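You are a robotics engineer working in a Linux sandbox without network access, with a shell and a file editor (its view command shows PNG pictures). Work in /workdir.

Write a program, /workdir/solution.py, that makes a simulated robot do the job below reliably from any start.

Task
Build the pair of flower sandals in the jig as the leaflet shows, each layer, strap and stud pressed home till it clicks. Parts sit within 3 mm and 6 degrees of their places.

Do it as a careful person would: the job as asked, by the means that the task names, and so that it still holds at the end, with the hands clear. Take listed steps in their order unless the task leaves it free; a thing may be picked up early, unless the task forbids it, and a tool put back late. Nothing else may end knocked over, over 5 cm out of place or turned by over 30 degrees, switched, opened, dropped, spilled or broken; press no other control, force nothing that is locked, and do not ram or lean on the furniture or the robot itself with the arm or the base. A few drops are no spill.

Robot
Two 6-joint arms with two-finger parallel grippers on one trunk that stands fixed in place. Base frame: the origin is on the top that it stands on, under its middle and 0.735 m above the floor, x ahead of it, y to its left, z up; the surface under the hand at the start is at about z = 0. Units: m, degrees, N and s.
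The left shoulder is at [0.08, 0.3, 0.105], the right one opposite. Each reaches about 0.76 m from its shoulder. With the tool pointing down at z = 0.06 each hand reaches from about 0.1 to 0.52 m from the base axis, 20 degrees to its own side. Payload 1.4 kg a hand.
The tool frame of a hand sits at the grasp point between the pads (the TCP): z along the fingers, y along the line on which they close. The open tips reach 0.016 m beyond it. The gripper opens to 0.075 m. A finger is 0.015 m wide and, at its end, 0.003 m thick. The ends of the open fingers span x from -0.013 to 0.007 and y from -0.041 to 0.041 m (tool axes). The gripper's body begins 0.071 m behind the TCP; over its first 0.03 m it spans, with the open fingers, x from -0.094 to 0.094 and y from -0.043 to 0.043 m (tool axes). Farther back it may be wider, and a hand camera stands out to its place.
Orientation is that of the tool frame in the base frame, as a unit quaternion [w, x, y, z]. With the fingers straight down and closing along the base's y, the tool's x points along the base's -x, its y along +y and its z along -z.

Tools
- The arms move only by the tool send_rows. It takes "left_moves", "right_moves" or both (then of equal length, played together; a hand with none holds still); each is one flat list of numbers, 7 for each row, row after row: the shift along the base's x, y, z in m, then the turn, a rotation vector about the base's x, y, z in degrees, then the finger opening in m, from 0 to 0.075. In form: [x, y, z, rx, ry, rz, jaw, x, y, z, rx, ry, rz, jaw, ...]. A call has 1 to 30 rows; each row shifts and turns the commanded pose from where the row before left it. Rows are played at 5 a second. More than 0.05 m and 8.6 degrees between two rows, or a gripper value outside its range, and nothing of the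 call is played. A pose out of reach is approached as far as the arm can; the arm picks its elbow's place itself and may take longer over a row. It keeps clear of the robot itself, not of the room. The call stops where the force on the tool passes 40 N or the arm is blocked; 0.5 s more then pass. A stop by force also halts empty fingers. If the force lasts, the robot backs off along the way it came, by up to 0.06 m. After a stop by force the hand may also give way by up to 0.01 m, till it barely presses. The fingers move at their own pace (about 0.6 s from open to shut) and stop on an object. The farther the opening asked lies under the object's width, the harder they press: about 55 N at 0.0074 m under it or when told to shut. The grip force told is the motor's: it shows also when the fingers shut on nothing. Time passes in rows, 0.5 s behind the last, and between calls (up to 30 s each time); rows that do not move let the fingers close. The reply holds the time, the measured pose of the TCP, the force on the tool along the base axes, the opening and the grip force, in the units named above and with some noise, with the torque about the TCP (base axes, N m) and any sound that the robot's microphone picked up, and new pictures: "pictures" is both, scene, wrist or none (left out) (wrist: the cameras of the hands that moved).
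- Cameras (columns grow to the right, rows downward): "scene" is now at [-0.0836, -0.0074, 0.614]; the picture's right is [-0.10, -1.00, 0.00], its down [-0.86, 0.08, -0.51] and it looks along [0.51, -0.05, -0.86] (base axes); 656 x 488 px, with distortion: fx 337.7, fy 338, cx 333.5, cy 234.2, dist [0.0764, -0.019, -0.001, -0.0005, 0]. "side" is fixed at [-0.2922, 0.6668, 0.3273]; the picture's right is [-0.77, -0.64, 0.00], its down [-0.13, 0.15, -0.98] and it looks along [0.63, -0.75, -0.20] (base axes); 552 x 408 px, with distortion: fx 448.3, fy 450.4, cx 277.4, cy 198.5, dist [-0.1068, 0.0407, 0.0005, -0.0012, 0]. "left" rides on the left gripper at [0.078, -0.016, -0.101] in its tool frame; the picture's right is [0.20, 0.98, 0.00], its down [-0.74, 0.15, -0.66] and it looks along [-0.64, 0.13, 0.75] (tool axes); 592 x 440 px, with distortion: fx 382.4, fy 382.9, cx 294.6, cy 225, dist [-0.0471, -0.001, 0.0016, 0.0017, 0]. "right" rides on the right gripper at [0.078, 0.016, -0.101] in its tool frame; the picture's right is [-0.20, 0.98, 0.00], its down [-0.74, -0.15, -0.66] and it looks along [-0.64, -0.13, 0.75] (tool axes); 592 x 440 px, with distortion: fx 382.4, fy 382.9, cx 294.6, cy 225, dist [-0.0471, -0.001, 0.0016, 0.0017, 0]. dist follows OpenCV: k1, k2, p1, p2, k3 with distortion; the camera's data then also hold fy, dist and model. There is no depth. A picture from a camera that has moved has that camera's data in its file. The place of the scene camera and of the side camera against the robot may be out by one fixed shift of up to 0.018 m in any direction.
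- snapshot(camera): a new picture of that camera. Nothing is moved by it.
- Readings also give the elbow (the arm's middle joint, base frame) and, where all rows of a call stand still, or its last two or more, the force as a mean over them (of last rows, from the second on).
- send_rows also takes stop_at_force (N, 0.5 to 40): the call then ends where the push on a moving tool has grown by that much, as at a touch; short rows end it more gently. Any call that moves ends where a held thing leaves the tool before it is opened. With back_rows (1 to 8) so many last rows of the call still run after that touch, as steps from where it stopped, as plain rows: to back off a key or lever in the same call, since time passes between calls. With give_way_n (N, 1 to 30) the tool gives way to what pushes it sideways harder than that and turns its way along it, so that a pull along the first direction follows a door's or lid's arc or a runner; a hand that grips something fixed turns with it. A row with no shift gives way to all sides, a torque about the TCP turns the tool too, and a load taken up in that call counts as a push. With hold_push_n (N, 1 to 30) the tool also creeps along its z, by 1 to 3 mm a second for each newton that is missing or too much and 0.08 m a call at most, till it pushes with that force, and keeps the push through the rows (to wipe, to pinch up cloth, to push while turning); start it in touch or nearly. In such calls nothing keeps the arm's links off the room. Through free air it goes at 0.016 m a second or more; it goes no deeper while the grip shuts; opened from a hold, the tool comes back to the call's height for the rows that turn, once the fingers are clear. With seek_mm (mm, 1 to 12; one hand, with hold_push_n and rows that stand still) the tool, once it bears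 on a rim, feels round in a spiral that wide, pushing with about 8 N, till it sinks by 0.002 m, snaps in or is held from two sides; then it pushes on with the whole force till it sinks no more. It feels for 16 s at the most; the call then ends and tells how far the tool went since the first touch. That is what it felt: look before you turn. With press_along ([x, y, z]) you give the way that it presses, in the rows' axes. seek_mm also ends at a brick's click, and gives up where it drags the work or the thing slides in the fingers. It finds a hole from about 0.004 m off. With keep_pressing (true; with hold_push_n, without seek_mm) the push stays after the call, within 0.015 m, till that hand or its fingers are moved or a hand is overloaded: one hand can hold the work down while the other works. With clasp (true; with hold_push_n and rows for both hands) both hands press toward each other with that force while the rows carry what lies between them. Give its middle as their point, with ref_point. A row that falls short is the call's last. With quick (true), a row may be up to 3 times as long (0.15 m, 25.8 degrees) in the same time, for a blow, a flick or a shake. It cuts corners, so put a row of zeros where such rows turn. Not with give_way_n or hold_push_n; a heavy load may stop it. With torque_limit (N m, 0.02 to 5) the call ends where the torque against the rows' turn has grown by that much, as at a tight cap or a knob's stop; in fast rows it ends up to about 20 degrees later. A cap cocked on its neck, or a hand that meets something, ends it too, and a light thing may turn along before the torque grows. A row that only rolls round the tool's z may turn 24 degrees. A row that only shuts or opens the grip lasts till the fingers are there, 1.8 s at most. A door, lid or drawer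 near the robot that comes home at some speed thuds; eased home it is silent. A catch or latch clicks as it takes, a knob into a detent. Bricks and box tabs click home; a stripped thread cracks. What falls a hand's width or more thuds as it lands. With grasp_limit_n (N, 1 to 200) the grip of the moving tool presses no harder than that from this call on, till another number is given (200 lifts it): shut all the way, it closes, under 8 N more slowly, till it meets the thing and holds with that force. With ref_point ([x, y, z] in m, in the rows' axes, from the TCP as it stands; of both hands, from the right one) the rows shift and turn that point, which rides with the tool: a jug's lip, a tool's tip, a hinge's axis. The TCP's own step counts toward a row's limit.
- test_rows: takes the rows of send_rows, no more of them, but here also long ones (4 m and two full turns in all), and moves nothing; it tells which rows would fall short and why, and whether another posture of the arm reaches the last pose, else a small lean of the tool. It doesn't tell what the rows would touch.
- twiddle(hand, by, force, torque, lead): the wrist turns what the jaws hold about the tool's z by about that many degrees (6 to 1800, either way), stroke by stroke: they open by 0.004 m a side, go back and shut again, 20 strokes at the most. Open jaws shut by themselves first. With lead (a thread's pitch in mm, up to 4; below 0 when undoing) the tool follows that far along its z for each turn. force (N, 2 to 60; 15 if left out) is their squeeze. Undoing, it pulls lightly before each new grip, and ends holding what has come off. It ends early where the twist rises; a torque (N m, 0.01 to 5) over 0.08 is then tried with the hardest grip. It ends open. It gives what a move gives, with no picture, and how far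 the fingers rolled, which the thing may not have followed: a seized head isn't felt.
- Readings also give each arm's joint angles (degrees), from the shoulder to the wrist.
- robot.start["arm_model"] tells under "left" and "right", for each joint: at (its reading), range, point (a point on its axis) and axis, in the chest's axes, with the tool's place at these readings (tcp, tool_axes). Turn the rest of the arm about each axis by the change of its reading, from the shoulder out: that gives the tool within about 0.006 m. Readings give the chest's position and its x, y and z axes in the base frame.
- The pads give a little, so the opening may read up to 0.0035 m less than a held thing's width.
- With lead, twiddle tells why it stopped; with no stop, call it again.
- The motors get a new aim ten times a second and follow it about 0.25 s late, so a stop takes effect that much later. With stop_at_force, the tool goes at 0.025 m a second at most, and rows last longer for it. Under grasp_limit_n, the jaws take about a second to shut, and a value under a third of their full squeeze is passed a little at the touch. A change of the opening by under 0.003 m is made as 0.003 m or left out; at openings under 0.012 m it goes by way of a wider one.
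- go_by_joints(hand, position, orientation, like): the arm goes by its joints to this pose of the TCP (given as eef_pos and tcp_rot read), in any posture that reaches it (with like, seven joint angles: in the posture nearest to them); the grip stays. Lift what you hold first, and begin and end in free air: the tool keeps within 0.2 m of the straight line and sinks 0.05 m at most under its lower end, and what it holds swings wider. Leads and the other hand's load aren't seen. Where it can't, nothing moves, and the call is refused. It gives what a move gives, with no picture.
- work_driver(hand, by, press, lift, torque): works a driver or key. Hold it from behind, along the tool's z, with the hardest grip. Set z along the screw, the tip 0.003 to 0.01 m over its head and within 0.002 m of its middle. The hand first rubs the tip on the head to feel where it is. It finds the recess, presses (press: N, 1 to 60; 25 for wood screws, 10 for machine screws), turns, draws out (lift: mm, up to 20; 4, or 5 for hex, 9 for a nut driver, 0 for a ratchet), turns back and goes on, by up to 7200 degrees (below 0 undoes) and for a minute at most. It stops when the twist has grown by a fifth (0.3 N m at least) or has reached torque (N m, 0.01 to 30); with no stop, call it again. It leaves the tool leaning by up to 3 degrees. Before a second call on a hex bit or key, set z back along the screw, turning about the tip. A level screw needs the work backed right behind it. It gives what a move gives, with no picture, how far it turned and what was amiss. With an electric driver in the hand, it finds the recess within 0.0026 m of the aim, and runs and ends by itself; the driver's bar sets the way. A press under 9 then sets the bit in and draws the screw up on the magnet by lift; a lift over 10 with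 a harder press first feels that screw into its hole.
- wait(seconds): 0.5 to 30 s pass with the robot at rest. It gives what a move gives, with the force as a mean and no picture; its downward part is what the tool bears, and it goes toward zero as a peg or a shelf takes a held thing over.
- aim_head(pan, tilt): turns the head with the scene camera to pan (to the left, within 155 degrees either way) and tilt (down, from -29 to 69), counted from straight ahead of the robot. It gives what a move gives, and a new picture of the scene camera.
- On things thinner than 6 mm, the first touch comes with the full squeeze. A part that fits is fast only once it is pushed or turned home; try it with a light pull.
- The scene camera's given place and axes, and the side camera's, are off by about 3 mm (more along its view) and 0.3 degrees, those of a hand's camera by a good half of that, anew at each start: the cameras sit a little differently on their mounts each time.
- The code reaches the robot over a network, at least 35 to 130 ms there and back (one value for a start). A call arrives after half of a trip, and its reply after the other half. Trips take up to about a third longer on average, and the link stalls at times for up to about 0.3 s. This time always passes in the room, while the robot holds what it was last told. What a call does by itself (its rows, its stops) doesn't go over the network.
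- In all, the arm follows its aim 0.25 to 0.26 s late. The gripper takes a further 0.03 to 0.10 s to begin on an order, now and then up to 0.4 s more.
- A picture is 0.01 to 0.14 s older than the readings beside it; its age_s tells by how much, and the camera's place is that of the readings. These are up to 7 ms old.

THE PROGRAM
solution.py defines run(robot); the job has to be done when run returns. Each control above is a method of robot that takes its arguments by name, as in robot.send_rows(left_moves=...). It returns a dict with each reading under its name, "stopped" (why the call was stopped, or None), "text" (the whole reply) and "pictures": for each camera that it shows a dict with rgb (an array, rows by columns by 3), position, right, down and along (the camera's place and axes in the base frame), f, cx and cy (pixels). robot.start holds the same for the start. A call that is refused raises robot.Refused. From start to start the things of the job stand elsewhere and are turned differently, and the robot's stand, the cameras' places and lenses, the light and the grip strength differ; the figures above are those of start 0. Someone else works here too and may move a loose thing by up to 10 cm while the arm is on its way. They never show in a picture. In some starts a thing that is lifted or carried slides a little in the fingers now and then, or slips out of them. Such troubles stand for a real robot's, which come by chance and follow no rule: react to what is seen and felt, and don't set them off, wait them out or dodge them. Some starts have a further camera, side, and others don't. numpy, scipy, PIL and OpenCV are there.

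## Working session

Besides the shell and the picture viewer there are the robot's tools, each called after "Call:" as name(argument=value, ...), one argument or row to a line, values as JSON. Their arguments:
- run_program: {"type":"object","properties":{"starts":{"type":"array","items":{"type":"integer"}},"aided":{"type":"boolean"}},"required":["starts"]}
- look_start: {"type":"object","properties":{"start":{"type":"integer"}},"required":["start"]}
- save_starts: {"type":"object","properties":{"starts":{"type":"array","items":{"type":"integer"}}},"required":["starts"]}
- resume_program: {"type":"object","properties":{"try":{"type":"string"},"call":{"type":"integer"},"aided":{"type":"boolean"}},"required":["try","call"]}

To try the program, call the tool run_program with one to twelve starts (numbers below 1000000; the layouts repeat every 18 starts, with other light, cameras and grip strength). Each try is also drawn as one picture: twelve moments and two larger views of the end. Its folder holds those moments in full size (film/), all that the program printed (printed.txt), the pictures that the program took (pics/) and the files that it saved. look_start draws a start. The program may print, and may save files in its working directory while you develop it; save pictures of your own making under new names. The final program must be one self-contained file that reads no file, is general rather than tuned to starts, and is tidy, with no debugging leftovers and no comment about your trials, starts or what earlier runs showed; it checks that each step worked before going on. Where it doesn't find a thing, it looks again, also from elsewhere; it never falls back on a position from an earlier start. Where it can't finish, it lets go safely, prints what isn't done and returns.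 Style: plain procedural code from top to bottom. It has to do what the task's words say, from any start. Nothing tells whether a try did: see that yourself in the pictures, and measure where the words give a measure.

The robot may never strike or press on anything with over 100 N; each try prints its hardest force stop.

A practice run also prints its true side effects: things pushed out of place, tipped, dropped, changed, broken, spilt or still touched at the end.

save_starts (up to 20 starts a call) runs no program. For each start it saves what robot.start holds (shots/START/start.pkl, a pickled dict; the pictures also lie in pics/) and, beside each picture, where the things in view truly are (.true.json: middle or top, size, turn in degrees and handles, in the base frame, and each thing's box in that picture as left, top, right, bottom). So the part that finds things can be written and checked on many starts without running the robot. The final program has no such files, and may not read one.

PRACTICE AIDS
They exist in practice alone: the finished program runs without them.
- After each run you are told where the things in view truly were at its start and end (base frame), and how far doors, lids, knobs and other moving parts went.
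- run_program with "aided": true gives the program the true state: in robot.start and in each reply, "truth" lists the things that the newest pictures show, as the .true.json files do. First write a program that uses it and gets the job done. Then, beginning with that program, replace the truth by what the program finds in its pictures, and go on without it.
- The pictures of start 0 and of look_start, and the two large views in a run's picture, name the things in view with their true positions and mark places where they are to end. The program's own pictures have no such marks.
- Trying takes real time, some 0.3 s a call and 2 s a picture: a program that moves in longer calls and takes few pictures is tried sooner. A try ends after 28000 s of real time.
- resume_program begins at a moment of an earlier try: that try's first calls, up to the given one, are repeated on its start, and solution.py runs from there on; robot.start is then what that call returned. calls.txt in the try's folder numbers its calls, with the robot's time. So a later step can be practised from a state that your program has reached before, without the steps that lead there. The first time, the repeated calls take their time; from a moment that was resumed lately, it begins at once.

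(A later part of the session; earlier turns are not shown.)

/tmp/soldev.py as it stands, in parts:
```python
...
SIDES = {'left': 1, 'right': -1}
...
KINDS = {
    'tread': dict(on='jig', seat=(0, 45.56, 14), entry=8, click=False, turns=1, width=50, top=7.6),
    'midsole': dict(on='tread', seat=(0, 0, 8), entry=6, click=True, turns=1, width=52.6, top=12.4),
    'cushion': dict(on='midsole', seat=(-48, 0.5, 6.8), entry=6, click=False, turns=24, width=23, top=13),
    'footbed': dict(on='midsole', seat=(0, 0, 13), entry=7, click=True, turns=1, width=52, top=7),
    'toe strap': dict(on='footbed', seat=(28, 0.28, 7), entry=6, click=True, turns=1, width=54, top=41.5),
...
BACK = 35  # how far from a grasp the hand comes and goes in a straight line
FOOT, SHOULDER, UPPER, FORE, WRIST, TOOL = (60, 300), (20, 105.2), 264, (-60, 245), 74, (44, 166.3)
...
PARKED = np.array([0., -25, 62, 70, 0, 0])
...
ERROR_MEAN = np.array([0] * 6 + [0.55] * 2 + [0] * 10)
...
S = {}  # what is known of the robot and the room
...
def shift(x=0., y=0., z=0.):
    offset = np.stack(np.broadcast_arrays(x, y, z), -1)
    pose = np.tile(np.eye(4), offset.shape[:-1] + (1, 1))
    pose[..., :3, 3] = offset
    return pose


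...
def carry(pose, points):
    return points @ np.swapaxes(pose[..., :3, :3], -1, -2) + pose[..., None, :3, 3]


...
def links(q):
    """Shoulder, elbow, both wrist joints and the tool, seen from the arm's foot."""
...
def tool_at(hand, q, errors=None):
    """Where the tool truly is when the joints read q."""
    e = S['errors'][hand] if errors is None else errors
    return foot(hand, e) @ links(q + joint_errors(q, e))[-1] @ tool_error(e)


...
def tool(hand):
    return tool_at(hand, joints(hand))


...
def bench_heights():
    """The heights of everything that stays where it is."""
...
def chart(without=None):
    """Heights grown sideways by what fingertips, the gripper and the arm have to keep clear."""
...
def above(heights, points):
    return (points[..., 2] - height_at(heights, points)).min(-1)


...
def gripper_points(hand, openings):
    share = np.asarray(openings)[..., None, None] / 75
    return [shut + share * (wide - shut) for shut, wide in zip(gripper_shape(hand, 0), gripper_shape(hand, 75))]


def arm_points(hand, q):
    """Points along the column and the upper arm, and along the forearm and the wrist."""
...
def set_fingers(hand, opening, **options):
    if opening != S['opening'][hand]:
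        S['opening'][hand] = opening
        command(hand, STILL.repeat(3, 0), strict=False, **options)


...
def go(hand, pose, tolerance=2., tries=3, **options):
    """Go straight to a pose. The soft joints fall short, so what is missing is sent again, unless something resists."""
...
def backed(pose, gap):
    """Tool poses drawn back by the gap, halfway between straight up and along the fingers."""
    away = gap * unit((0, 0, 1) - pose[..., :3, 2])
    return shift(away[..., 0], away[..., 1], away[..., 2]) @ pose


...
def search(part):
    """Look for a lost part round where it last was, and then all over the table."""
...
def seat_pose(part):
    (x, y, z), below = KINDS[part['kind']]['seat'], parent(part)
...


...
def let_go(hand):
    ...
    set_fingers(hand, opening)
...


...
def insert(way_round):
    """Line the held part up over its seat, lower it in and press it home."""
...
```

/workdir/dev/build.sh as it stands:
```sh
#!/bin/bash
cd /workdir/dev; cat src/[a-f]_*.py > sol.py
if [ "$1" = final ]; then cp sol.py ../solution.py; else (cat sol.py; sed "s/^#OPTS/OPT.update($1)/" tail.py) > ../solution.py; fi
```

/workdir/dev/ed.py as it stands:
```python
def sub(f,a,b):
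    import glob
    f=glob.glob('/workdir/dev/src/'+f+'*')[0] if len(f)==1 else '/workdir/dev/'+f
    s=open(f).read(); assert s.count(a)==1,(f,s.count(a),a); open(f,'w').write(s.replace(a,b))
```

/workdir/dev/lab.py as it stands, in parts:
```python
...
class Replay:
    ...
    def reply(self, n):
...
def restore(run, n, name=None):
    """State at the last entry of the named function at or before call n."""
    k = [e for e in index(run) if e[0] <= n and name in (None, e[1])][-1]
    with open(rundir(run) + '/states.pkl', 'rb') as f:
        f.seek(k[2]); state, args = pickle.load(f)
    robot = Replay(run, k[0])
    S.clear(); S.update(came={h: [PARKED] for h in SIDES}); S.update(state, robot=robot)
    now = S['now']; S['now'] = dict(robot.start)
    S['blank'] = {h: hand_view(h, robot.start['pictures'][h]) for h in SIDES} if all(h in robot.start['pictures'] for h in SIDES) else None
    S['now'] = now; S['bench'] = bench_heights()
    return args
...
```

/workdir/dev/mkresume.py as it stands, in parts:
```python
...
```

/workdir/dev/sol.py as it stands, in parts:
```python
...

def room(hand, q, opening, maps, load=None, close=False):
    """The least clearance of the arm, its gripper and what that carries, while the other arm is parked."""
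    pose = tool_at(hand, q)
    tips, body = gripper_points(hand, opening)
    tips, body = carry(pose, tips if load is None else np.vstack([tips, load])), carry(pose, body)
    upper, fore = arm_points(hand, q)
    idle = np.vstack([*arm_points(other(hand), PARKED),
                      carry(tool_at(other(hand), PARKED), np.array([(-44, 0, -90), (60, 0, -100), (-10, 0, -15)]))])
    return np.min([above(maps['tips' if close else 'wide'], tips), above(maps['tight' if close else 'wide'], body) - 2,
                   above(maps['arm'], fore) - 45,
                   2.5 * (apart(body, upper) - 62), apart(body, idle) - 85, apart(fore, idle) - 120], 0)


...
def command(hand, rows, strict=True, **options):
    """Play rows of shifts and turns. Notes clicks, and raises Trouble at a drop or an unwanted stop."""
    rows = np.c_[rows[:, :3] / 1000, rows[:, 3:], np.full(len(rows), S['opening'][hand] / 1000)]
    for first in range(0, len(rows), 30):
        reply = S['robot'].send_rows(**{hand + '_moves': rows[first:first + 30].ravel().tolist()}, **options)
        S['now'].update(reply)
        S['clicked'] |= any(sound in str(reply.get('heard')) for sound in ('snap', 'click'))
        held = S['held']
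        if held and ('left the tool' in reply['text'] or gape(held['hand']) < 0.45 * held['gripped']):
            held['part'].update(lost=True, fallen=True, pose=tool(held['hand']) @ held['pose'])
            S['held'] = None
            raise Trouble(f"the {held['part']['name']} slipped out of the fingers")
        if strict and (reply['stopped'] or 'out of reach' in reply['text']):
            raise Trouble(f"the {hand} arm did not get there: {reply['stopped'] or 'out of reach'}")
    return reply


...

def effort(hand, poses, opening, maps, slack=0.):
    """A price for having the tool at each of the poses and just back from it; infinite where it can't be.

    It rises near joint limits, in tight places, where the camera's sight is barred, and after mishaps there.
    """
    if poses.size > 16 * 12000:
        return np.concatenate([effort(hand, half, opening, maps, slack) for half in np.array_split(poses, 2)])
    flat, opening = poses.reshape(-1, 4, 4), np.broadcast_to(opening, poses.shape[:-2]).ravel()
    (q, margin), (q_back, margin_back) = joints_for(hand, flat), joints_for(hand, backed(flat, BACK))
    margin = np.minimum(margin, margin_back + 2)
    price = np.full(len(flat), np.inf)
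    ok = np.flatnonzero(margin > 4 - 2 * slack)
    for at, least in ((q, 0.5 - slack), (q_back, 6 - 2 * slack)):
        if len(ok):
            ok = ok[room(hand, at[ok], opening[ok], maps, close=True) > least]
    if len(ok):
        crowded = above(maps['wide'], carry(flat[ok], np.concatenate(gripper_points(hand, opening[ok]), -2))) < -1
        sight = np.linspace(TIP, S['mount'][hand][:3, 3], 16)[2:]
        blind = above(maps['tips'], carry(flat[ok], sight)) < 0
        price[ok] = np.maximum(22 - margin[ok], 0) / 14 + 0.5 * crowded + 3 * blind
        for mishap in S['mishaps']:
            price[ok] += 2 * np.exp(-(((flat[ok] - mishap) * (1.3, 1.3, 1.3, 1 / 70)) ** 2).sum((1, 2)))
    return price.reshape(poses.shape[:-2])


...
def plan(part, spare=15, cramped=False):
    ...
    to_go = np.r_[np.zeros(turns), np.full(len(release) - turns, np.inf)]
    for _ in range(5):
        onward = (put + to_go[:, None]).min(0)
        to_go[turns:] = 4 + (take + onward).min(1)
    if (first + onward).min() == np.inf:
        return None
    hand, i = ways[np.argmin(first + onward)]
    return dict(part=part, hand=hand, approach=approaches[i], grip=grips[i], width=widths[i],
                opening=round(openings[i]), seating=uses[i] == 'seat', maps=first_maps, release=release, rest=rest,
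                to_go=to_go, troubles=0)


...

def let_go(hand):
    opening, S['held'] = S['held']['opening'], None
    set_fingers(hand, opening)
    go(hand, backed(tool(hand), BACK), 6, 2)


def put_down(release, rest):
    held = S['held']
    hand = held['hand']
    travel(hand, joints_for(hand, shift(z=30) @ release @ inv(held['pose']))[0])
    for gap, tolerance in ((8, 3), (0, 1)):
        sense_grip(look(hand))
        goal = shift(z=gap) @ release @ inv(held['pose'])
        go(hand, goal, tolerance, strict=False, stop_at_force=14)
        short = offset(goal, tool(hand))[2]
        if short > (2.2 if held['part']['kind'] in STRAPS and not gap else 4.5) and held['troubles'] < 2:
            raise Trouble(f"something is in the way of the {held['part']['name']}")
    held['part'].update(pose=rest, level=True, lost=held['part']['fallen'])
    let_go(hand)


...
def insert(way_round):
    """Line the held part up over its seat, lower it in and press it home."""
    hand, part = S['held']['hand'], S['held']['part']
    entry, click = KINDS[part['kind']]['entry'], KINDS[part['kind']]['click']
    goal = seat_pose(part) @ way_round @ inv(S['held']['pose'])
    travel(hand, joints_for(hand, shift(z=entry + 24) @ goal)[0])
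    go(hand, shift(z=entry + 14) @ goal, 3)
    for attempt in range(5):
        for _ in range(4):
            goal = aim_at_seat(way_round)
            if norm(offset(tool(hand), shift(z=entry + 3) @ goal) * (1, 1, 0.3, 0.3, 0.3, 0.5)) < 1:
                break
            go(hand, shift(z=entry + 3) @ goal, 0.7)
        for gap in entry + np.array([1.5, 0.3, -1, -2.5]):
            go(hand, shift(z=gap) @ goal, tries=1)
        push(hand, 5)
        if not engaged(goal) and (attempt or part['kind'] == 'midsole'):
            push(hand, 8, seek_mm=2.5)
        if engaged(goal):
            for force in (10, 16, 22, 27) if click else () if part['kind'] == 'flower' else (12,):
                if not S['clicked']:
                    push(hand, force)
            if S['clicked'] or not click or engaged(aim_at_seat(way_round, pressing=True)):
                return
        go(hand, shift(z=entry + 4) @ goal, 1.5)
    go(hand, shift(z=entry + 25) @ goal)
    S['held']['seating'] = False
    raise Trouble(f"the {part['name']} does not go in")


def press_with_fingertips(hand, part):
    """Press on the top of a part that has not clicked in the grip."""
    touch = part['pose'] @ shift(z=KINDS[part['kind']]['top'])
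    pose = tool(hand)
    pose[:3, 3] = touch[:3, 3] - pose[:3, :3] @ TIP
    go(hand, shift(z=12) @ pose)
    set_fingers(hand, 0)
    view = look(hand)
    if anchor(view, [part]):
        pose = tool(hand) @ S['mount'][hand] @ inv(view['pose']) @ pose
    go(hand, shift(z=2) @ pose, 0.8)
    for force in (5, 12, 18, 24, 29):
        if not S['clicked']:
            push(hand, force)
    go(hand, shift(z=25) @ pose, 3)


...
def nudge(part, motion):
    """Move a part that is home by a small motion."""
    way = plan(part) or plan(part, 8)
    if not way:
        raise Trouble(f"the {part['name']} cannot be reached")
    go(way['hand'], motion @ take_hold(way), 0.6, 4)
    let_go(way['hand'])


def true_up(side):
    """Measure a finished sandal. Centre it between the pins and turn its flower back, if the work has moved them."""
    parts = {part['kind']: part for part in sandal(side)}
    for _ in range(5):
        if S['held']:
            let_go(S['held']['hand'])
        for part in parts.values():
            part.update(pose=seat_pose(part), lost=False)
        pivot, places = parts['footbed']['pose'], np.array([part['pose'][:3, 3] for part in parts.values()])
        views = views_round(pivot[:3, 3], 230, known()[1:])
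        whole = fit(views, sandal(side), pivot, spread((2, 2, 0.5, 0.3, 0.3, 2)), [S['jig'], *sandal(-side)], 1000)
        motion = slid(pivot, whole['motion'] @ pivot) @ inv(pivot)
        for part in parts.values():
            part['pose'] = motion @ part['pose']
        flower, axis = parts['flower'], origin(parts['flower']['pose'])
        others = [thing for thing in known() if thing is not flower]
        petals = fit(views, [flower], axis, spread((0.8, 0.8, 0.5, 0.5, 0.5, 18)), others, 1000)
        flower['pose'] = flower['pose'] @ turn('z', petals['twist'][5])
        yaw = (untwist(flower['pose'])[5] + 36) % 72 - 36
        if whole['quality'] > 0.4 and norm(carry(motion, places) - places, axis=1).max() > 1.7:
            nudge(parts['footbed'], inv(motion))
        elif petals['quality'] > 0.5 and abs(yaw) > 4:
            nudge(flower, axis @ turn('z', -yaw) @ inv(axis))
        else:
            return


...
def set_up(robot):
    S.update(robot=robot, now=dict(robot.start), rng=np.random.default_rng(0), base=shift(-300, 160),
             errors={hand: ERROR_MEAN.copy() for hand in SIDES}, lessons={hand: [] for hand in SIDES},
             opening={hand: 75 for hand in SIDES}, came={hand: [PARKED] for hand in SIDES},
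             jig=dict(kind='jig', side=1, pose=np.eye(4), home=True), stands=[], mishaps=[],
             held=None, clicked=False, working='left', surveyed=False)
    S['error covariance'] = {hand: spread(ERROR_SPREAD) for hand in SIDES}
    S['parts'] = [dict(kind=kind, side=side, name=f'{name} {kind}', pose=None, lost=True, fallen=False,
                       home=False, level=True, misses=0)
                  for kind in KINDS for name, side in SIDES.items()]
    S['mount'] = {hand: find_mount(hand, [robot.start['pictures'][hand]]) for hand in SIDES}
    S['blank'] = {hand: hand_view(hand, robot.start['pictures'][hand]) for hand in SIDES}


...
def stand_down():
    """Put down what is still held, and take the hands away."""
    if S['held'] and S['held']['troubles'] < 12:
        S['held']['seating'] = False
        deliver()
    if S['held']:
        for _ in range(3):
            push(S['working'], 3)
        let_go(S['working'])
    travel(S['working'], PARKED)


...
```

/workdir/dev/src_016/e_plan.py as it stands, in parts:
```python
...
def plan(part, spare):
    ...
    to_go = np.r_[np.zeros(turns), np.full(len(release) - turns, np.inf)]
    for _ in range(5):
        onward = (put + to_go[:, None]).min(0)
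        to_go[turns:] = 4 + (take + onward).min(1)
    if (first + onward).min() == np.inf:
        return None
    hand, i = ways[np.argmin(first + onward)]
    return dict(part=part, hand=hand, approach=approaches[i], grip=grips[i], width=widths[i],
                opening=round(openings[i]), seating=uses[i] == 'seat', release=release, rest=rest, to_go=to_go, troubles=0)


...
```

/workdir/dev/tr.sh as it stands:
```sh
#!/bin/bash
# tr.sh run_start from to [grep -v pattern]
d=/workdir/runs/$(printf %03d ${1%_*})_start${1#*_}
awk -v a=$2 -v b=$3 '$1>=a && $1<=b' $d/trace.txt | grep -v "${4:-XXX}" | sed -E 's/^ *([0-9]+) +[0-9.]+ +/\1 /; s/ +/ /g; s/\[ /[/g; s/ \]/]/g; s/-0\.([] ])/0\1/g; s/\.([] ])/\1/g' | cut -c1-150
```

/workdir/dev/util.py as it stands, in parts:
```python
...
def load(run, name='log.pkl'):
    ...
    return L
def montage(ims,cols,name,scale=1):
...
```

Call:
run_program(
  starts=[39],
  aided=true,
)

```text
start 39: the program ran to its end; ended at 254 s after 2202 calls; force stops 0; side effects: none; picture: runs/026_start39/film.png
truly, at the start (base frame, m): left tread sole middle [0.046, -0.156, 0.007], turned -151.0 degrees; heel cushion middle [0.483, 0.108, 0.007], turned -47.0 degrees; strap flower middle [0.447, -0.1, 0.003], turned -138.0 degrees; right tread sole middle [0.222, -0.355, 0.007], turned 6.0 degrees; heel cushion middle [0.391, -0.098, 0.007], turned 91.0 degrees; strap flower middle [0.472, -0.486, 0.003], turned 17.0 degrees; left midsole middle [0.411, -0.012, 0.009], turned 1.0 degrees; left footbed middle [0.17, -0.004, 0.016], turned -9.0 degrees; left toe strap middle [0.366, 0.112, 0.024], turned 25.0 degrees; left instep strap middle [0.205, 0.088, 0.011], turned 73.0 degrees; flower stud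 middle [0.377, -0.277, 0.006], turned -42.0 degrees; right midsole middle [0.412, -0.353, 0.009], turned -8.0 degrees; right footbed middle [0.23, -0.498, 0.016], turned 2.0 degrees; right toe strap middle [0.372, -0.447, 0.011], turned 109.0 degrees; flower stud middle [0.303, -0.052, 0.006], turned -110.0 degrees; cemented insole middle [0.43, 0.269, 0.014], turned -90.0 degrees
truly, at the end (base frame, m): left tread sole middle [0.046, -0.156, 0.007], turned -151.0 degrees; heel cushion middle [0.483, 0.108, 0.007], turned -47.0 degrees; strap flower middle [0.447, -0.1, 0.003], turned -138.0 degrees; right tread sole middle [0.222, -0.355, 0.007], turned 6.0 degrees; heel cushion middle [0.391, -0.098, 0.007], turned 91.0 degrees; strap flower middle [0.472, -0.486, 0.003], turned 17.0 degrees; left midsole middle [0.411, -0.012, 0.009], turned 1.0 degrees; left footbed middle [0.17, -0.004, 0.016], turned -9.0 degrees; left toe strap middle [0.366, 0.112, 0.024], turned 25.0 degrees; left instep strap middle [0.205, 0.088, 0.011], turned 73.0 degrees; flower stud middle [0.377, -0.277, 0.006], turned -42.0 degrees; right midsole middle [0.412, -0.353, 0.009], turned -8.0 degrees; right footbed middle [0.23, -0.498, 0.016], turned 2.0 degrees; right toe strap middle [0.372, -0.447, 0.011], turned 109.0 degrees; right instep strap middle [0.582, -0.455, 0.011], turned 111.0 degrees; flower stud middle [0.303, -0.052, 0.006], turned -110.0 degrees
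0, 'foot_top_z': [0.02, 0.083]}], 'pictures': {}}
{'stopped': None, 'text': 'every row is in reach', 'every row is in reach': '', 'truth': [{'name': 'left tread sole', 'centre': [0.046, -0.156, 0.007], 'size': [0.151, 0.067, 0.014], 'yaw': -151.0, 'tilt': 0, 'foot_top_z': [0.0, 0.014]}, {'name': 'heel cushion', 'centre': [0.483, 0.108, 0.007], 'size': [0.025, 0.025, 0.013], 'yaw': -47.0, 'tilt': 0, 'foot_top_z': [0.0, 0.013]}, {'name': 'strap flower', 'centre': [0.447, -0.1, 0.003], 'size': [0.03, 0.029, 0.006], 'yaw': -138.0, 'tilt': 0, 'foot_top_z': [0.0, 0.006]}, {'name': 'right tread sole', 'centre': [0.222, -0.355, 0.007], 'size': [0.151, 0.067, 0.014], 'yaw': 6.0, 'tilt': 0, 'foot_top_z': [0.0, 0.014]}, {'name': 'heel cushion', 'centre': [0.391, -0.098, 0.007], 'size': [0.025, 0.025, 0.013], 'yaw': 91.0, 'tilt': 0, 'foot_top_z': [0.0, 0.013]}, {'name': 'strap flower', 'centre': [0.472, -0.486, 0.003], 'size': [0.03, 0.029, 0.006], 'yaw': 17.0, 'tilt': 0, 'foot_top_z': [0.0, 0.006]}, {'name': 'left midsole', 'centre': [0.411, -0.012, 0.009], 'size': [0.151, 0.067, 0.017], 'yaw': 1.0, 'tilt': 0, 'foot_top_z': [0.0, 0.017]}, {'name': 'left footbed', 'centre': [0.17, -0.004, 0.016], 'size': [0.151, 0.067, 0.007], 'yaw': -9.0, 'tilt': 0, 'foot_top_z': [0.012, 0.019]}, {'name': 'left toe strap', 'centre': [0.366, 0.112, 0.024], 'size': [0.03, 0.055, 0.048], 'yaw': 25.0, 'tilt': 0, 'foot_top_z': [0.0, 0.048]}, {'name': 'left instep strap', 'centre': [0.205, 0.088, 0.011], 'size': [0.028, 0.039, 0.046], 'yaw': 73.0, 'tilt': 91, 'foot_top_z': [-0.007, 0.028]}, {'name': 'flower stud', 'centre': [0.377, -0.277, 0.006], 'size': [0.014, 0.014, 0.012], 'yaw': -42.0, 'tilt': 0, 'foot_top_z': [0.0, 0.013]}, {'name': 'right midsole', 'centre': [0.412, -0.353, 0.009], 'size': [0.151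, 0.067, 0.017], 'yaw': -8.0, 'tilt': 0, 'foot_top_z': [0.0, 0.017]}, {'name': 'right footbed', 'centre': [0.23, -0.498, 0.016], 'size': [0.151, 0.067, 0.007], 'yaw': 2.0, 'tilt': 0, 'foot_top_z': [0.012, 0.019]}, {'name': 'right toe strap', 'centre': [0.372, -0.447, 0.011], 'size': [0.03, 0.055, 0.048], 'yaw': 109.0, 'tilt': 91, 'foot_top_z': [-0.007, 0.03]}, {'name': 'flower stud', 'centre': [0.303, -0.052, 0.006], 'size': [0.014, 0.014, 0.012], 'yaw': -110.0, 'tilt': 0, 'foot_top_z': [0.0, 0.013]}, {'name': 'drilled last', 'centre': [0.26, 0.241, 0.052], 'size': [0.145, 0.06, 0.063], 'yaw': 0.0, 'tilt': 0, 'foot_top_z': [0.02, 0.083]}], 'pictures': {}}
right 5224
2200 252.44695377349854
```

```bash
cd /workdir/dev; ./build.sh final; cat > q36.py <<'E'
from lab import *
import re,collections
D=pickle.load(open('/workdir/runs/026_start39/tests.pkl','rb'))
for k,v in collections.Counter((h,re.sub(r'short by.*|\d+\.\d+','',t)[:150]) for h,q,t in D).most_common(12): print(v,k)
print([t for h,q,t in D if 'body' in t][0])
E
python q36.py
```

```text
1071 ('right', 'every row is in reach')
1070 ('left', 'every row is in reach')
30 ('left', "left hand would fall short: row 4 (row 4: the arm would meet the robot's body; ")
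28 ('right', "right hand would fall short: row 4 (row 4: the arm would meet the robot's body; ")
1 ('right', "right hand would fall short: row 3, 4 (row 3: the arm would meet the robot's body; ")
left hand would fall short: row 4 (row 4: the arm would meet the robot's body; short by 0.011 m and 3.0 degrees; no clear posture reaches the last pose from here; it does with the tool turned by [8.0, 12.0, -4.0] degrees about the base axes)
```

```bash
cd /workdir/dev; cat > q36.py <<'E'
from lab import *
import re,collections
D=pickle.load(open('/workdir/runs/026_start39/tests.pkl','rb'))
S.update(base=np.eye(4),errors={h:0*ERROR_MEAN for h in SIDES})
rows=[]
for h,q,t in D:
    m=re.search(r'short by (\S+) m',t); s=1000*float(m[1]) if m else 0
    body=gripper_points(h,75)[1]; b=carry(tool_at(h,q),body); up,fore=arm_points(h,q)
    Dd=norm(b[:,None]-up,axis=2); i,j=np.unravel_index(Dd.argmin(),Dd.shape)
    k=norm(b[:,:2],axis=1).argmin(); f=norm(fore[:,:2],axis=1).argmin()
    rows.append((s,Dd.min(),norm(b[k,:2]),norm(fore[f,:2])))
    if s: print(h[0],int(s),q.round().astype(int),'| own',int(Dd.min()),body[i].astype(int),j,'| mast',int(norm(b[k,:2])),body[k].astype(int),b[k].astype(int),'| fore',int(norm(fore[f,:2])),f,fore[f].astype(int))
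E
python q36.py | sort -k2 -n -r | sed 's/  */ /g; s/\[ /[/g' | head -60
```

```text
r 83 [137 10 123 77 21 -58] | own 111 [12 65 -65] 2 | mast 65 [12 -65 -65] [-35 -55 106] | fore 162 7 [-93 -133 139]
l 54 [90 -40 165 3 23 7] | own 78 [94 -16 -118] 0 | mast 402 [94 -16 -118] [78 394 34] | fore 163 0 [60 151 308]
l 48 [98 -56 166 15 2 -7] | own 63 [94 -16 -118] 0 | mast 386 [94 -16 -118] [83 377 46] | fore 134 0 [86 103 253]
r 44 [-102 6 133 72 -2 -33] | own 63 [80 36 -104] 2 | mast 355 [91 27 -92] [-2 -355 161] | fore 348 0 [50 -344 367]
r 41 [-86 -37 161 44 -35 85] | own 62 [-90 -65 -65] 0 | mast 383 [-55 -65 -65] [110 -367 53] | fore 169 0 [49 -162 316]
r 39 [-85 -33 156 49 -54 -81] | own 72 [80 36 -104] 0 | mast 380 [12 65 -65] [120 -360 64] | fore 184 0 [50 -177 327]
l 39 [52 -25 162 32 -36 104] | own 72 [-105 -65 -65] 0 | mast 386 [-105 -65 -65] [87 376 13] | fore 227 0 [3 227 344]
l 34 [67 -10 136 78 16 111] | own 67 [-42 -45 -26] 1 | mast 365 [-105 -65 -65] [142 336 156] | fore 282 0 [50 277 365]
r 32 [-101 -4 136 65 -5 32] | own 76 [12 -65 -65] 1 | mast 390 [12 -65 -65] [24 -389 103] | fore 305 0 [60 -299 368]
r 31 [-63 12 130 75 -3 29] | own 73 [7 -50 -26] 1 | mast 386 [91 4 -92] [167 -348 162] | fore 376 0 [93 -364 363]
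r 29 [61 10 133 39 -41 108] | own 162 [-105 -65 -65] 0 | mast 59 [7 -50 -26] [48 -33 69] | fore 172 7 [161 -58 98]
l 28 [111 -30 156 45 36 -97] | own 61 [-105 65 -65] 0 | mast 382 [-105 65 -65] [47 379 41] | fore 220 0 [99 197 334]
l 28 [105 -33 158 8 2 6] | own 83 [94 -16 -118] 0 | mast 402 [94 -16 -118] [36 400 49] | fore 201 0 [91 180 326]
l 28 [89 1 131 72 -2 36] | own 75 [80 -36 -104] 2 | mast 372 [91 -27 -92] [1 372 169] | fore 330 0 [60 324 369]
r 26 [78 33 89 45 -20 72] | own 300 [10 -45 -95] 4 | mast 96 [12 -65 -65] [70 66 77] | fore 121 2 [120 -14 317]
r 25 [-43 -39 158 38 -31 -56] | own 68 [80 36 -104] 0 | mast 361 [12 65 -65] [152 -327 58] | fore 206 0 [-45 -200 311]
r 24 [82 30 89 71 -8 70] | own 229 [12 -65 -65] 3 | mast 43 [80 -4 -104] [-14 41 155] | fore 102 2 [99 -21 329]
l 24 [107 -15 152 48 29 -52] | own 70 [12 65 -65] 0 | mast 387 [12 65 -65] [91 376 70] | fore 263 0 [74 252 359]
l 24 [-75 49 69 64 39 -62] | own 247 [80 4 -104] 5 | mast 117 [12 65 -65] [81 -84 77] | fore 136 1 [134 17 307]
r 23 [106 -42 157 43 33 79] | own 70 [12 -65 -65] 0 | mast 93 [-25 65 -65] [31 -88 108] | fore 142 6 [15 -141 199]
r 23 [-76 2 142 64 -25 60] | own 71 [-25 -65 -65] 1 | mast 380 [6 -64 -57] [132 -356 94] | fore 336 0 [67 -329 368]
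l 23 [104 -12 135 71 -4 -55] | own 61 [12 65 -65] 1 | mast 377 [12 65 -65] [42 374 128] | fore 276 0 [68 267 363]
r 21 [55 5 134 73 -28 24] | own 70 [12 -65 -65] 1 | mast 111 [12 65 -65] [53 -97 130] | fore 199 7 [150 -131 127]
l 20 [113 2 136 73 29 -18] | own 60 [12 65 -65] 1 | mast 378 [12 65 -65] [38 376 107] | fore 329 0 [49 325 369]
l 20 [-124 -6 135 67 -4 49] | own 68 [12 -65 -65] 1 | mast 93 [-25 65 -65] [-4 93 84] | fore 124 6 [-78 96 173]
r 19 [-92 -6 144 63 -31 49] | own 66 [12 -65 -65] 1 | mast 379 [12 -65 -65] [109 -362 105] | fore 298 0 [60 -292 367]
l 19 [-84 -27 146 60 18 111] | own 62 [-55 -65 -65] 1 | mast 94 [-55 65 -65] [18 93 111] | fore 134 6 [81 107 197]
l 19 [-58 -52 159 35 -35 -39] | own 74 [80 4 -104] 0 | mast 188 [80 -36 -104] [79 171 61] | fore 222 6 [137 174 225]
r 17 [111 -13 150 45 42 -94] | own 80 [-105 65 -65] 0 | mast 70 [-55 -65 -65] [27 -64 61] | fore 97 6 [-20 -95 148]
r 17 [-92 -8 131 69 5 -28] | own 65 [91 27 -92] 2 | mast 357 [100 16 -104] [0 -357 183] | fore 290 0 [60 -283 366]
r 17 [65 -21 140 65 -10 62] | own 65 [6 -64 -57] 1 | mast 103 [12 65 -65] [53 -88 124] | fore 185 6 [151 -107 209]
l 17 [-72 2 134 69 26 -23] | own 73 [12 65 -65] 1 | mast 75 [-90 -65 -65] [58 47 69] | fore 151 7 [102 111 128]
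r 16 [-34 -2 138 69 14 -67] | own 70 [-25 65 -65] 1 | mast 363 [-105 65 -65] [180 -315 74] | fore 313 0 [68 -305 369]
l 16 [93 -10 133 68 -2 -63] | own 79 [12 65 -65] 1 | mast 401 [12 65 -65] [70 395 125] | fore 282 0 [61 275 365]
r 13 [-79 -18 141 66 5 92] | own 67 [-25 -65 -65] 1 | mast 391 [-55 -65 -65] [58 -387 112] | fore 242 0 [48 -238 355]
r 13 [-132 -19 153 46 -25 72] | own 73 [-55 -65 -65] 0 | mast 362 [-105 -65 -65] [-33 -361 26] | fore 272 0 [104 -251 354]
l 13 [-97 -44 159 17 -10 -8] | own 76 [94 -16 -118] 0 | mast 40 [-105 -65 -65] [-10 38 178] | fore 134 6 [37 128 236]
l 13 [-66 32 100 81 32 -53] | own 171 [12 65 -65] 3 | mast 47 [94 -16 -89] [45 -14 183] | fore 168 7 [168 0 112]
r 11 [-56 11 128 79 22 -26] | own 76 [80 36 -104] 3 | mast 402 [12 65 -65] [113 -386 123] | fore 373 0 [100 -359 364]
l 11 [-77 0 140 60 33 -78] | own 87 [-105 65 -65] 0 | mast 49 [12 -65 -65] [4 48 89] | fore 132 6 [116 62 134]
r 10 [-39 -4 135 73 4 -46] | own 62 [12 65 -65] 1 | mast 370 [12 65 -65] [118 -351 128] | fore 306 0 [61 -300 368]
r 10 [49 -34 158 41 -47 -67] | own 67 [80 36 -104] 0 | mast 132 [-105 0 -65] [78 -106 145] | fore 214 7 [124 -175 137]
l 10 [113 -26 152 55 47 85] | own 62 [12 -65 -65] 0 | mast 366 [80 -36 -104] [-9 366 44] | fore 232 0 [98 210 341]
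l 10 [-85 29 88 72 9 41] | own 188 [80 -36 -104] 3 | mast 39 [-25 -65 -65] [36 -13 120] | fore 88 2 [85 24 337]
r 9 [-71 -9 132 74 0 -85] | own 88 [-26 60 -57] 1 | mast 408 [-55 65 -65] [111 -393 135] | fore 285 0 [53 -280 366]
l 9 [-80 -9 134 71 -5 56] | own 69 [6 -64 -57] 1 | mast 106 [-105 32 -65] [75 75 84] | fore 117 6 [100 61 187]
l 9 [-110 -31 149 38 -32 -69] | own 110 [12 65 -65] 0 | mast 47 [-74 -65 -65] [25 39 154] | fore 109 6 [-9 109 222]
r 8 [-87 -12 143 63 -37 -115] | own 81 [-55 65 -65] 1 | mast 395 [-105 65 -65] [147 -367 133] | fore 269 0 [57 -263 363]
l 8 [107 -12 135 73 25 108] | own 79 [-25 -65 -65] 1 | mast 393 [12 -65 -65] [8 393 102] | fore 274 0 [70 265 363]
l 6 [65 -17 144 59 -8 82] | own 76 [-25 -65 -65] 1 | mast 397 [-74 -65 -65] [122 378 85] | fore 251 0 [35 248 357]
r 5 [117 -9 135 72 5 74] | own 67 [6 -64 -57] 1 | mast 68 [-105 65 -65] [-3 -68 84] | fore 101 6 [-48 -89 185]
r 5 [74 38 84 59 -46 97] | own 272 [10 -45 -95] 5 | mast 96 [12 -65 -65] [49 82 135] | fore 142 1 [132 -52 336]
r 5 [36 -1 142 59 -28 38] | own 70 [12 -65 -65] 1 | mast 153 [91 27 -92] [67 -137 162] | fore 262 7 [192 -178 110]
l 5 [125 -20 144 61 15 80] | own 60 [12 -65 -65] 1 | mast 331 [80 -36 -104] [-73 323 109] | fore 261 0 [100 241 352]
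l 5 [75 -3 142 60 -37 66] | own 89 [-74 -65 -65] 0 | mast 407 [12 -65 -65] [3 407 117] | fore 313 0 [61 307 368]
r 4 [79 34 82 77 -16 61] | own 220 [12 -65 -65] 4 | mast 44 [80 -4 -104] [3 44 184] | fore 115 2 [115 -7 327]
l 4 [-92 -41 155 43 24 64] | own 68 [12 -65 -65] 0 | mast 70 [-105 65 -65] [-13 69 144] | fore 141 6 [53 130 207]
l 4 [-80 26 106 83 -2 -1] | own 91 [100 -16 -104] 3 | mast 47 [-74 -65 -65] [46 11 61] | fore 110 7 [109 14 127]
l 4 [62 -36 149 54 -23 -45] | own 65 [10 45 -95] 1 | mast 357 [80 4 -104] [136 330 97] | fore 182 0 [-2 182 320]
```

```bash
cd /workdir/dev; cat > q36.py <<'E'
from lab import *
import re
D=pickle.load(open('/workdir/runs/026_start39/tests.pkl','rb'))
S.update(base=np.eye(4),errors={h:0*ERROR_MEAN for h in SIDES})
short=np.array([1000*float(m[1]) if (m:=re.search(r'short by (\S+) m',t)) else 0 for h,q,t in D])
T=np.array([tool_at(h,q) for h,q,t in D]); U=np.array([arm_points(h,q)[0] for h,q,t in D]); sg=np.array([SIDES[h] for h,q,t in D])
def seg(P,a,b):
    a,b=a[:,None],b[:,None]; s=(((P-a)*(b-a)).sum(-1)/((b-a)**2).sum(-1)).clip(0,1); return norm(P-a-s[...,None]*(b-a),axis=-1)
n=len(D); o=np.ones((n,1))
obst={'mast':(o*(0,0,0),o*(0,0,600)),'upper':(U[:,1],U[:,5]),'column':(np.c_[60*o,300*sg,0*o],np.c_[60*o,300*sg,100*o]),'other':(np.c_[60*o,-300*sg,0*o],np.c_[60*o,-300*sg,100*o])}
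G=np.mgrid[-130:131:10,-150:151:10,-170:-19:15].reshape(3,-1).T.astype(np.float32)
left=short>0; res={}
for k,(a,b) in obst.items():
    d=np.hstack([seg(carry(T,g),a,b).astype(np.float32) for g in np.array_split(G,12)]); r=d[short==0].min(0); res[k]=(r,d[short>0]<r)
left=np.ones((short>0).sum(),bool)
for _ in range(9):
    k,i=max(((k,res[k][1][left].sum(0).argmax()) for k in res),key=lambda z:res[z[0]][1][left,z[1]].sum())
    print(k,G[i],res[k][0][i].round(),res[k][1][left,i].sum()); left&=~res[k][1][:,i]
print(left.sum())
E
python q36.py
```

```text
upper [ -50.    0. -140.] 128.0 6
mast [-20. -20. -35.] 85.0 4
column [ -40. -150.  -20.] 8.0 4
upper [ -10.   10. -125.] 104.0 3
upper [   0. -110. -155.] 28.0 3
upper [ 110.  100. -110.] 6.0 3
column [  10. -140.  -20.] 11.0 3
mast [ 30. -20. -20.] 44.0 2
upper [ -90.  150. -125.] 11.0 2
29
```

```bash
cd /workdir/dev; python - <<'E'
from util import montage
import cv2,glob
f=sorted(glob.glob('/workdir/runs/025_start39/film/*'))
z=lambda p,x,y,w,h:cv2.resize(cv2.imread(p)[y:y+h,x:x+w,::-1],(640,480),interpolation=cv2.INTER_CUBIC)
import numpy as np
g=lambda im:(255*(im/255.)**0.6).astype(np.uint8)
montage([g(z(f[8],80,0,200,150)),g(z(f[9],60,60,220,165)),g(z('/workdir/start0/pics/000_side.png',0,0,552,408)),g(z('/workdir/start0/pics/000_scene.png',0,0,656,488))],2,'a',1)
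E
```

```text
(no output)
```

View /workdir/view/a.png

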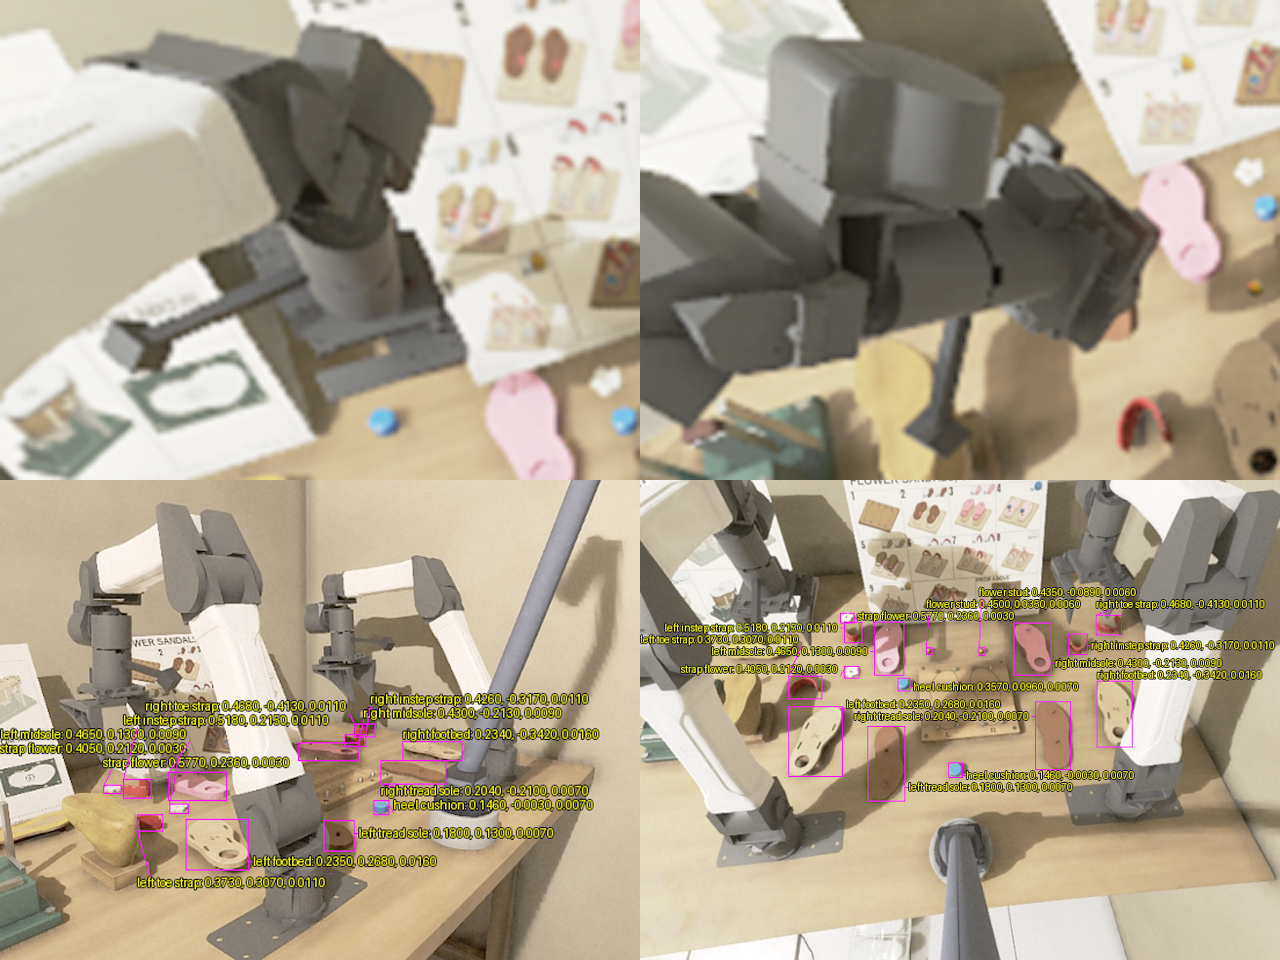

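```bash
cd /workdir/dev; cat > q36.py <<'E'
from lab import *
import re
D=pickle.load(open('/workdir/runs/026_start39/tests.pkl','rb'))
S.update(base=np.eye(4),errors={h:0*ERROR_MEAN for h in SIDES})
short=np.array([1000*float(m[1]) if (m:=re.search(r'short by (\S+) m',t)) else 0 for h,q,t in D])
P=np.array([carry(tool_at(h,q),np.vstack(gripper_points(h,75))) for h,q,t in D]); P[...,1]=np.abs(P[...,1])-300; P[...,0]-=60
best=[]
for hx,hy,hz in product(range(20,90,6),range(50,130,6),range(20,170,8)):
    e=np.abs(P)-(hx,hy,hz); d=(norm(e.clip(0),axis=2)+e.max(2).clip(None,0)).min(1)
    th=np.percentile(d[short>0],85); best.append(((d[short==0]<th).sum(),hx,hy,hz,th.round()))
print(sorted(best)[:8])
_,hx,hy,hz,th=min(best)
e=np.abs(P)-(hx,hy,hz); d=(norm(e.clip(0),axis=2)+e.max(2).clip(None,0)).min(1)
print(np.sort(d[short>0]).round()); print(np.sort(d[short==0])[:60].round())
E
python q36.py
```

```text
[(np.int64(27), 44, 116, 68, np.float64(-5.0)), (np.int64(28), 20, 92, 52, np.float64(20.0)), (np.int64(28), 26, 98, 52, np.float64(15.0)), (np.int64(28), 32, 104, 52, np.float64(9.0)), (np.int64(28), 38, 110, 60, np.float64(2.0)), (np.int64(28), 50, 122, 76, np.float64(-12.0)), (np.int64(29), 20, 86, 44, np.float64(26.0)), (np.int64(29), 32, 98, 52, np.float64(12.0))]
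[-36. -34. -27. -27. -26. -26. -25. -25. -23. -21. -21. -20. -20. -20. -18. -18. -17. -17. -17. -17. -16. -15. -15. -15. -14. -14. -14. -14. -14. -14. -13. -13. -12. -11. -11. -10. -10. -10.  -9.  -9.  -9.  -9.  -9.
  -8.  -8.  -8.  -7.  -7.  -7.  -6.  -2.  13.  17.  39.  43.  53.  55.  58. 115.]
[-12. -12. -10. -10. -10.  -9.  -9.  -9.  -9.  -8.  -8.  -8.  -8.  -7.  -7.  -7.  -7.  -7.  -7.  -7.  -7.  -6.  -6.  -6.  -6.  -5.  -5.  -5.  -5.  -5.  -5.  -4.  -4.  -4.  -4.  -4.  -4.  -4.  -3.  -3.  -3.  -3.  -3.
  -3.  -3.  -3.  -3.  -3.  -3.  -2.  -2.  -2.  -2.  -2.  -2.  -2.  -2.  -2.  -2.  -2.]
```

```bash
cd /workdir/dev; n=$(grep "TROUBLE" ../runs/025_start36/trace.txt | head -1 | awk '{print $1}'); bash tr.sh 25_36 $((n-22)) $((n+18)) | cut -c1-150; grep TROUBLE ../runs/025_start40/trace.txt | cut -c1-120
```

```text
343 fingers 19 -> 19.3 0.2
344 go [0.4 -0.7 2.3 0 0 0] z 65.7 F [0.7 -1.1 -1.1]
344 plan left toe strap right grip [14.3 0 11.7 0 41 0] seating False 1.6s
344 pick left toe strap right grip [14.3 0 11.7 0 41 0] seating False
345 fingers 69 -> 69.0 0.1
346 travel left [0 -25 62 70 0 0] 0.1s
347 travel right [55.1 46.1 61.5 47 -49.7 -51.4] 0.1s
348 go [1.2 0.9 3.2 0.4 -0.2 0.1] z 57.5 F [2 3 0.9]
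349 fit toe strap 1 q=0.83 n=112 [-2.2 0.3 0.7 0.3 0 1.3]
349 located [-39.6 243.1 12.5 94.9 -44.3 87.2] truth [275 186 11] yaw 24.0 tilt 91 z [-0.007, 0.03] | mine [267.9 210.6 11.8]
350 go [-1.2 1 -2.3 -0.1 -0.1 0] z 39.1 F [2.8 2.9 0.8]
351 fit toe strap 1 q=0.86 n=110 [-2.8 0.9 0.6 0.2 0 0.3]
351 located [-42.5 244 12.3 95.1 -44 87.4] truth [275 186 11] yaw 24.0 tilt 91 z [-0.007, 0.03] | mine [265 211.5 11.8]
352 go [0 -0.7 0.4 -0.3 -0.1 -0.2] z 29.0 F [-1.8 -2.8 -0.2]
355 go [-0.4 0.2 -0.7 0 -0.1 -0.2] z 26.3 F [-0.1 0.3 1.3]
356 fingers 0 -> 54.3 36.3
357 go [-0.1 -0.1 2.3 -0.1 0.1 0] z 57.9 F [-0.4 0.8 -1.6]
358 fit toe strap 1 q=0.81 n=77 [-1.2 -0.1 -1.6 1.1 0.5 0.8]
358 deliver
358 put_down [-160.9 -111.8 7.6 -1.5 -3.8 -43.9] [-160.9 -111.8 6 0 0 -44]
359 travel right [13.6 -7 143.8 59 -33.3 54.3] 0.1s
360 fit toe strap 1 q=0.68 n=77 [-1.4 -0.2 -1.8 0.5 0.8 0.4]
360 fit toe strap 1 q=0.79 n=75 [-0.7 -0.1 -3.4 3.8 -0.4 2.7]
361 go [0.6 0.8 -1 0.5 -0.5 0.4] z 25.9 F [1 0.3 -0.4]
362 fit toe strap 1 q=0.80 n=75 [0.5 -0.2 -0.5 1 0.3 0.9]
363 !! stopped in row 2 (right hand): the force on the tool changed by as much as was asked; the commanded pose now lies on the row's line, as far alo
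365 go [0.6 -0.2 -2.7 0 -0.9 0.6] z 17.3 F [2.7 2.4 19.6]
365 TROUBLE put_down something is in the way of the left toe strap
365 back_off
367 go [0 1.1 0.5 0.3 0.4 -0.3] z 43.6 F [0.9 0.2 -0.7]
367 fit_part left toe strap
367 deliver
367 put_down [-161.7 70 12.6 56.1 -75.6 45.5] [-161.7 70 11.8 56.1 -75.6 45.5]
368 !! stopped in row 23 (right hand): the held thing left the tool; the commanded pose is now the measured one thud 
368 TROUBLE travel the left toe strap slipped out of the fingers
368 back_off
369 fingers 14 -> 14.0 0.2
369 fit_part left toe strap
369 search left toe strap
369 survey array(33, 3)
370 travel right [-23.7 -18.3 135.4 56.7 -47.3 19.9] 0.1s
372 survey array(185, 3)
373 travel right [12.1 2.3 108.3 42.9 -26.4 78.7] 0.1s
375 travel right [33.9 -13.3 111.9 78.5 9.4 -44.6] 0.1s
377 travel right [0 -25 62 70 0 0] 0.1s
378 travel left [-48.5 20.6 95.7 22.9 36.5 -100.3] 0.1s
382 travel left [-55.5 23.6 75.7 71.4 -10.9 102.2] 0.0s
383 make_out left toe strap [-118 -163.4 10.1]
 157  352.0         TROUBLE travel the left midsole slipped out of the fingers
 399  724.2   TROUBLE pick the right toe strap needs another grasp
```

```bash
cd /workdir/dev; python - <<'E'
from ed import sub
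sub('c','''def room(hand, q, opening, maps, load=None, close=False):''','''def clear_of_body(points):
    """How far points in the base frame are from the head's mast and from the blocks round the arms' feet."""
    x, y, z = np.moveaxis(points, -1, 0)
    feet = np.max([np.abs(x - FOOT[0]) - 48, np.abs(np.abs(y) - FOOT[1]) - 120, z - 72], 0)
    return np.minimum(feet, np.hypot(x, y) - 52).min(-1)


def room(hand, q, opening, maps, load=None, close=False):''')
sub('c','''    tips, body = carry(pose, tips if load''','''    as_read = carry(shift(FOOT[0], FOOT[1] * SIDES[hand]) @ links(q)[-1], np.concatenate([tips, body], -2))
    tips, body = carry(pose, tips if load''')
sub('c','''above(maps['arm'], fore) - 45,
''','''above(maps['arm'], fore) - 45, 2.5 * clear_of_body(as_read),
''')
sub('c','''        if strict and (reply['stopped'] or 'out of reach' in reply['text']):
''','''        if 'out of reach' in reply['text']:
            S['barred'][hand].append(tool(hand))
        if strict and (reply['stopped'] or 'out of reach' in reply['text']):
''')
sub('e','''def effort(hand,''','''def nearness(poses, others):
    """For each pose, about how many of the others lie close to it."""
    return sum(np.exp(-(((poses - one) * (1.3, 1.3, 1.3, 1 / 70)) ** 2).sum((1, 2))) for one in others)


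def effort(hand,''')
sub('e','''+ 3 * blind
        for mishap in S['mishaps']:
            price[ok] += 2 * np.exp(-(((flat[ok] - mishap) * (1.3, 1.3, 1.3, 1 / 70)) ** 2).sum((1, 2)))
''','''+ 3 * blind + 2 * nearness(flat[ok], S['mishaps'])
        price[ok] += np.where(nearness(flat[ok], S['barred'][hand]) > 1.1, np.inf, 0)
''')
sub('e',"""seating=uses[i] == 'seat', maps=first_maps, release=release, rest=rest,
                to_go=to_go, troubles=0)""","""seating=uses[i] == 'seat', release=release, rest=rest, to_go=to_go,
                maps=dict(first_maps, arm=cv2.erode(maps['arm'], np.ones((5, 5)))), troubles=0)""")
sub('f',"came={hand: [PARKED] for hand in SIDES},\n             jig=dict(kind='jig', side=1, pose=np.eye(4), home=True), stands=[], mishaps=[],\n             held=None,",
        "came={hand: [PARKED] for hand in SIDES},\n             barred={hand: [] for hand in SIDES}, jig=dict(kind='jig', side=1, pose=np.eye(4), home=True),\n             stands=[], mishaps=[], held=None,")
sub('f','''def let_go(hand):
    opening, S['held'] = S['held']['opening'], None
    set_fingers(hand, opening)
    go(hand, backed(tool(hand), BACK), 6, 2)
''','''def let_go(way):
    S['held'] = None
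    set_fingers(way['hand'], way['opening'])
    go(way['hand'], backed(tool(way['hand']), BACK), 6, strict=False)
''')
sub('f',"(2.2 if held","(3.2 if held")
sub('f',"lost=held['part']['fallen'])\n    let_go(hand)","lost=held['part']['fallen'])\n    let_go(held)")
sub('f','''    hand, part = S['held']['hand'], S['held']['part']
    kind = KINDS[part['kind']]
    S['clicked'] = False
    insert(way_round)
    part['pose'] = seat_pose(part) @ way_round
    let_go(hand)
''','''    held, S['clicked'] = S['held'], False
    hand, part, kind = held['hand'], held['part'], KINDS[held['part']['kind']]
    try:
        insert(way_round)
    except Trouble:
        if not S['clicked']:
            raise
    part.update(pose=seat_pose(part) @ way_round, lost=False)
    let_go(held)
''')
sub('f',"    go(hand, shift(z=25) @ pose, 3)","    go(hand, shift(z=25) @ pose, 3, strict=False)")
sub('f',"let_go(way['hand'])","let_go(way)")
sub('f',"let_go(S['held']['hand'])","let_go(S['held'])")
sub('f',"let_go(S['working'])","let_go(S['held'])")
sub('lab.py',"S.update(came={h: [PARKED] for h in SIDES})","S.update(came={h: [PARKED] for h in SIDES}, barred={h: [] for h in SIDES})")
E
grep -n "let_go" tail.py dry.py mkresume.py src/*; ./build.sh; cat > q36.py <<'E'
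from lab import *
import re,lab
D=pickle.load(open('/workdir/runs/026_start39/tests.pkl','rb'))
lab.FURNITURE=[];lab.LEAFLETS=[]
S.update(base=shift(-300,160),errors={h:ERROR_MEAN for h in SIDES},surveyed=True,stands=[],parts=[],jig=dict(kind='jig',side=1,pose=np.eye(4)))
S['bench']=bench_heights(); maps=chart()
short=np.array([1000*float(m[1]) if (m:=re.search(r'short by (\S+) m',t)) else 0 for h,q,t in D])
r=np.array([room(h,q,75,maps,close=True) for h,q,t in D])
print('neg rejected',(r[short==0]<0.5).mean(),'pos accepted',(r[short>0]>-1).sum())
for (h,q,t),s,x in zip(D,short,r):
    if s and x>-1:
        b=carry(tool_at(h,q),gripper_points(h,75)[1]); up,fore=arm_points(h,q); Dd=norm(b[:,None]-up,axis=2); i,j=np.unravel_index(Dd.argmin(),Dd.shape)
        print(h,q.round(),s,round(x),Dd.min().round(),gripper_points(h,75)[1][i],j)
for q in ([-111,-14,144,65,-28,54],[-79,-14,151,44,-32,89],[-77,-22,148,52,-28,95]): print(room('left',np.array(q,float),65,maps,close=True))
E
python q36.py
```

```text
src/f_do.py:88:def let_go(way):
src/f_do.py:106:    let_go(held)
src/f_do.py:245:    let_go(held)
src/f_do.py:325:    let_go(way)
src/f_do.py:333:            let_go(S['held'])
src/f_do.py:405:        let_go(S['held'])
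neg rejected 0.14152265296590377 pos accepted 1
right [137.  10. 123.  77.  21. -58.] 83.0 30 113.0 [ 12.   65.5 -65. ] 2
-35.07251594940527
-44.494203261265284
-23.129661155457608
```

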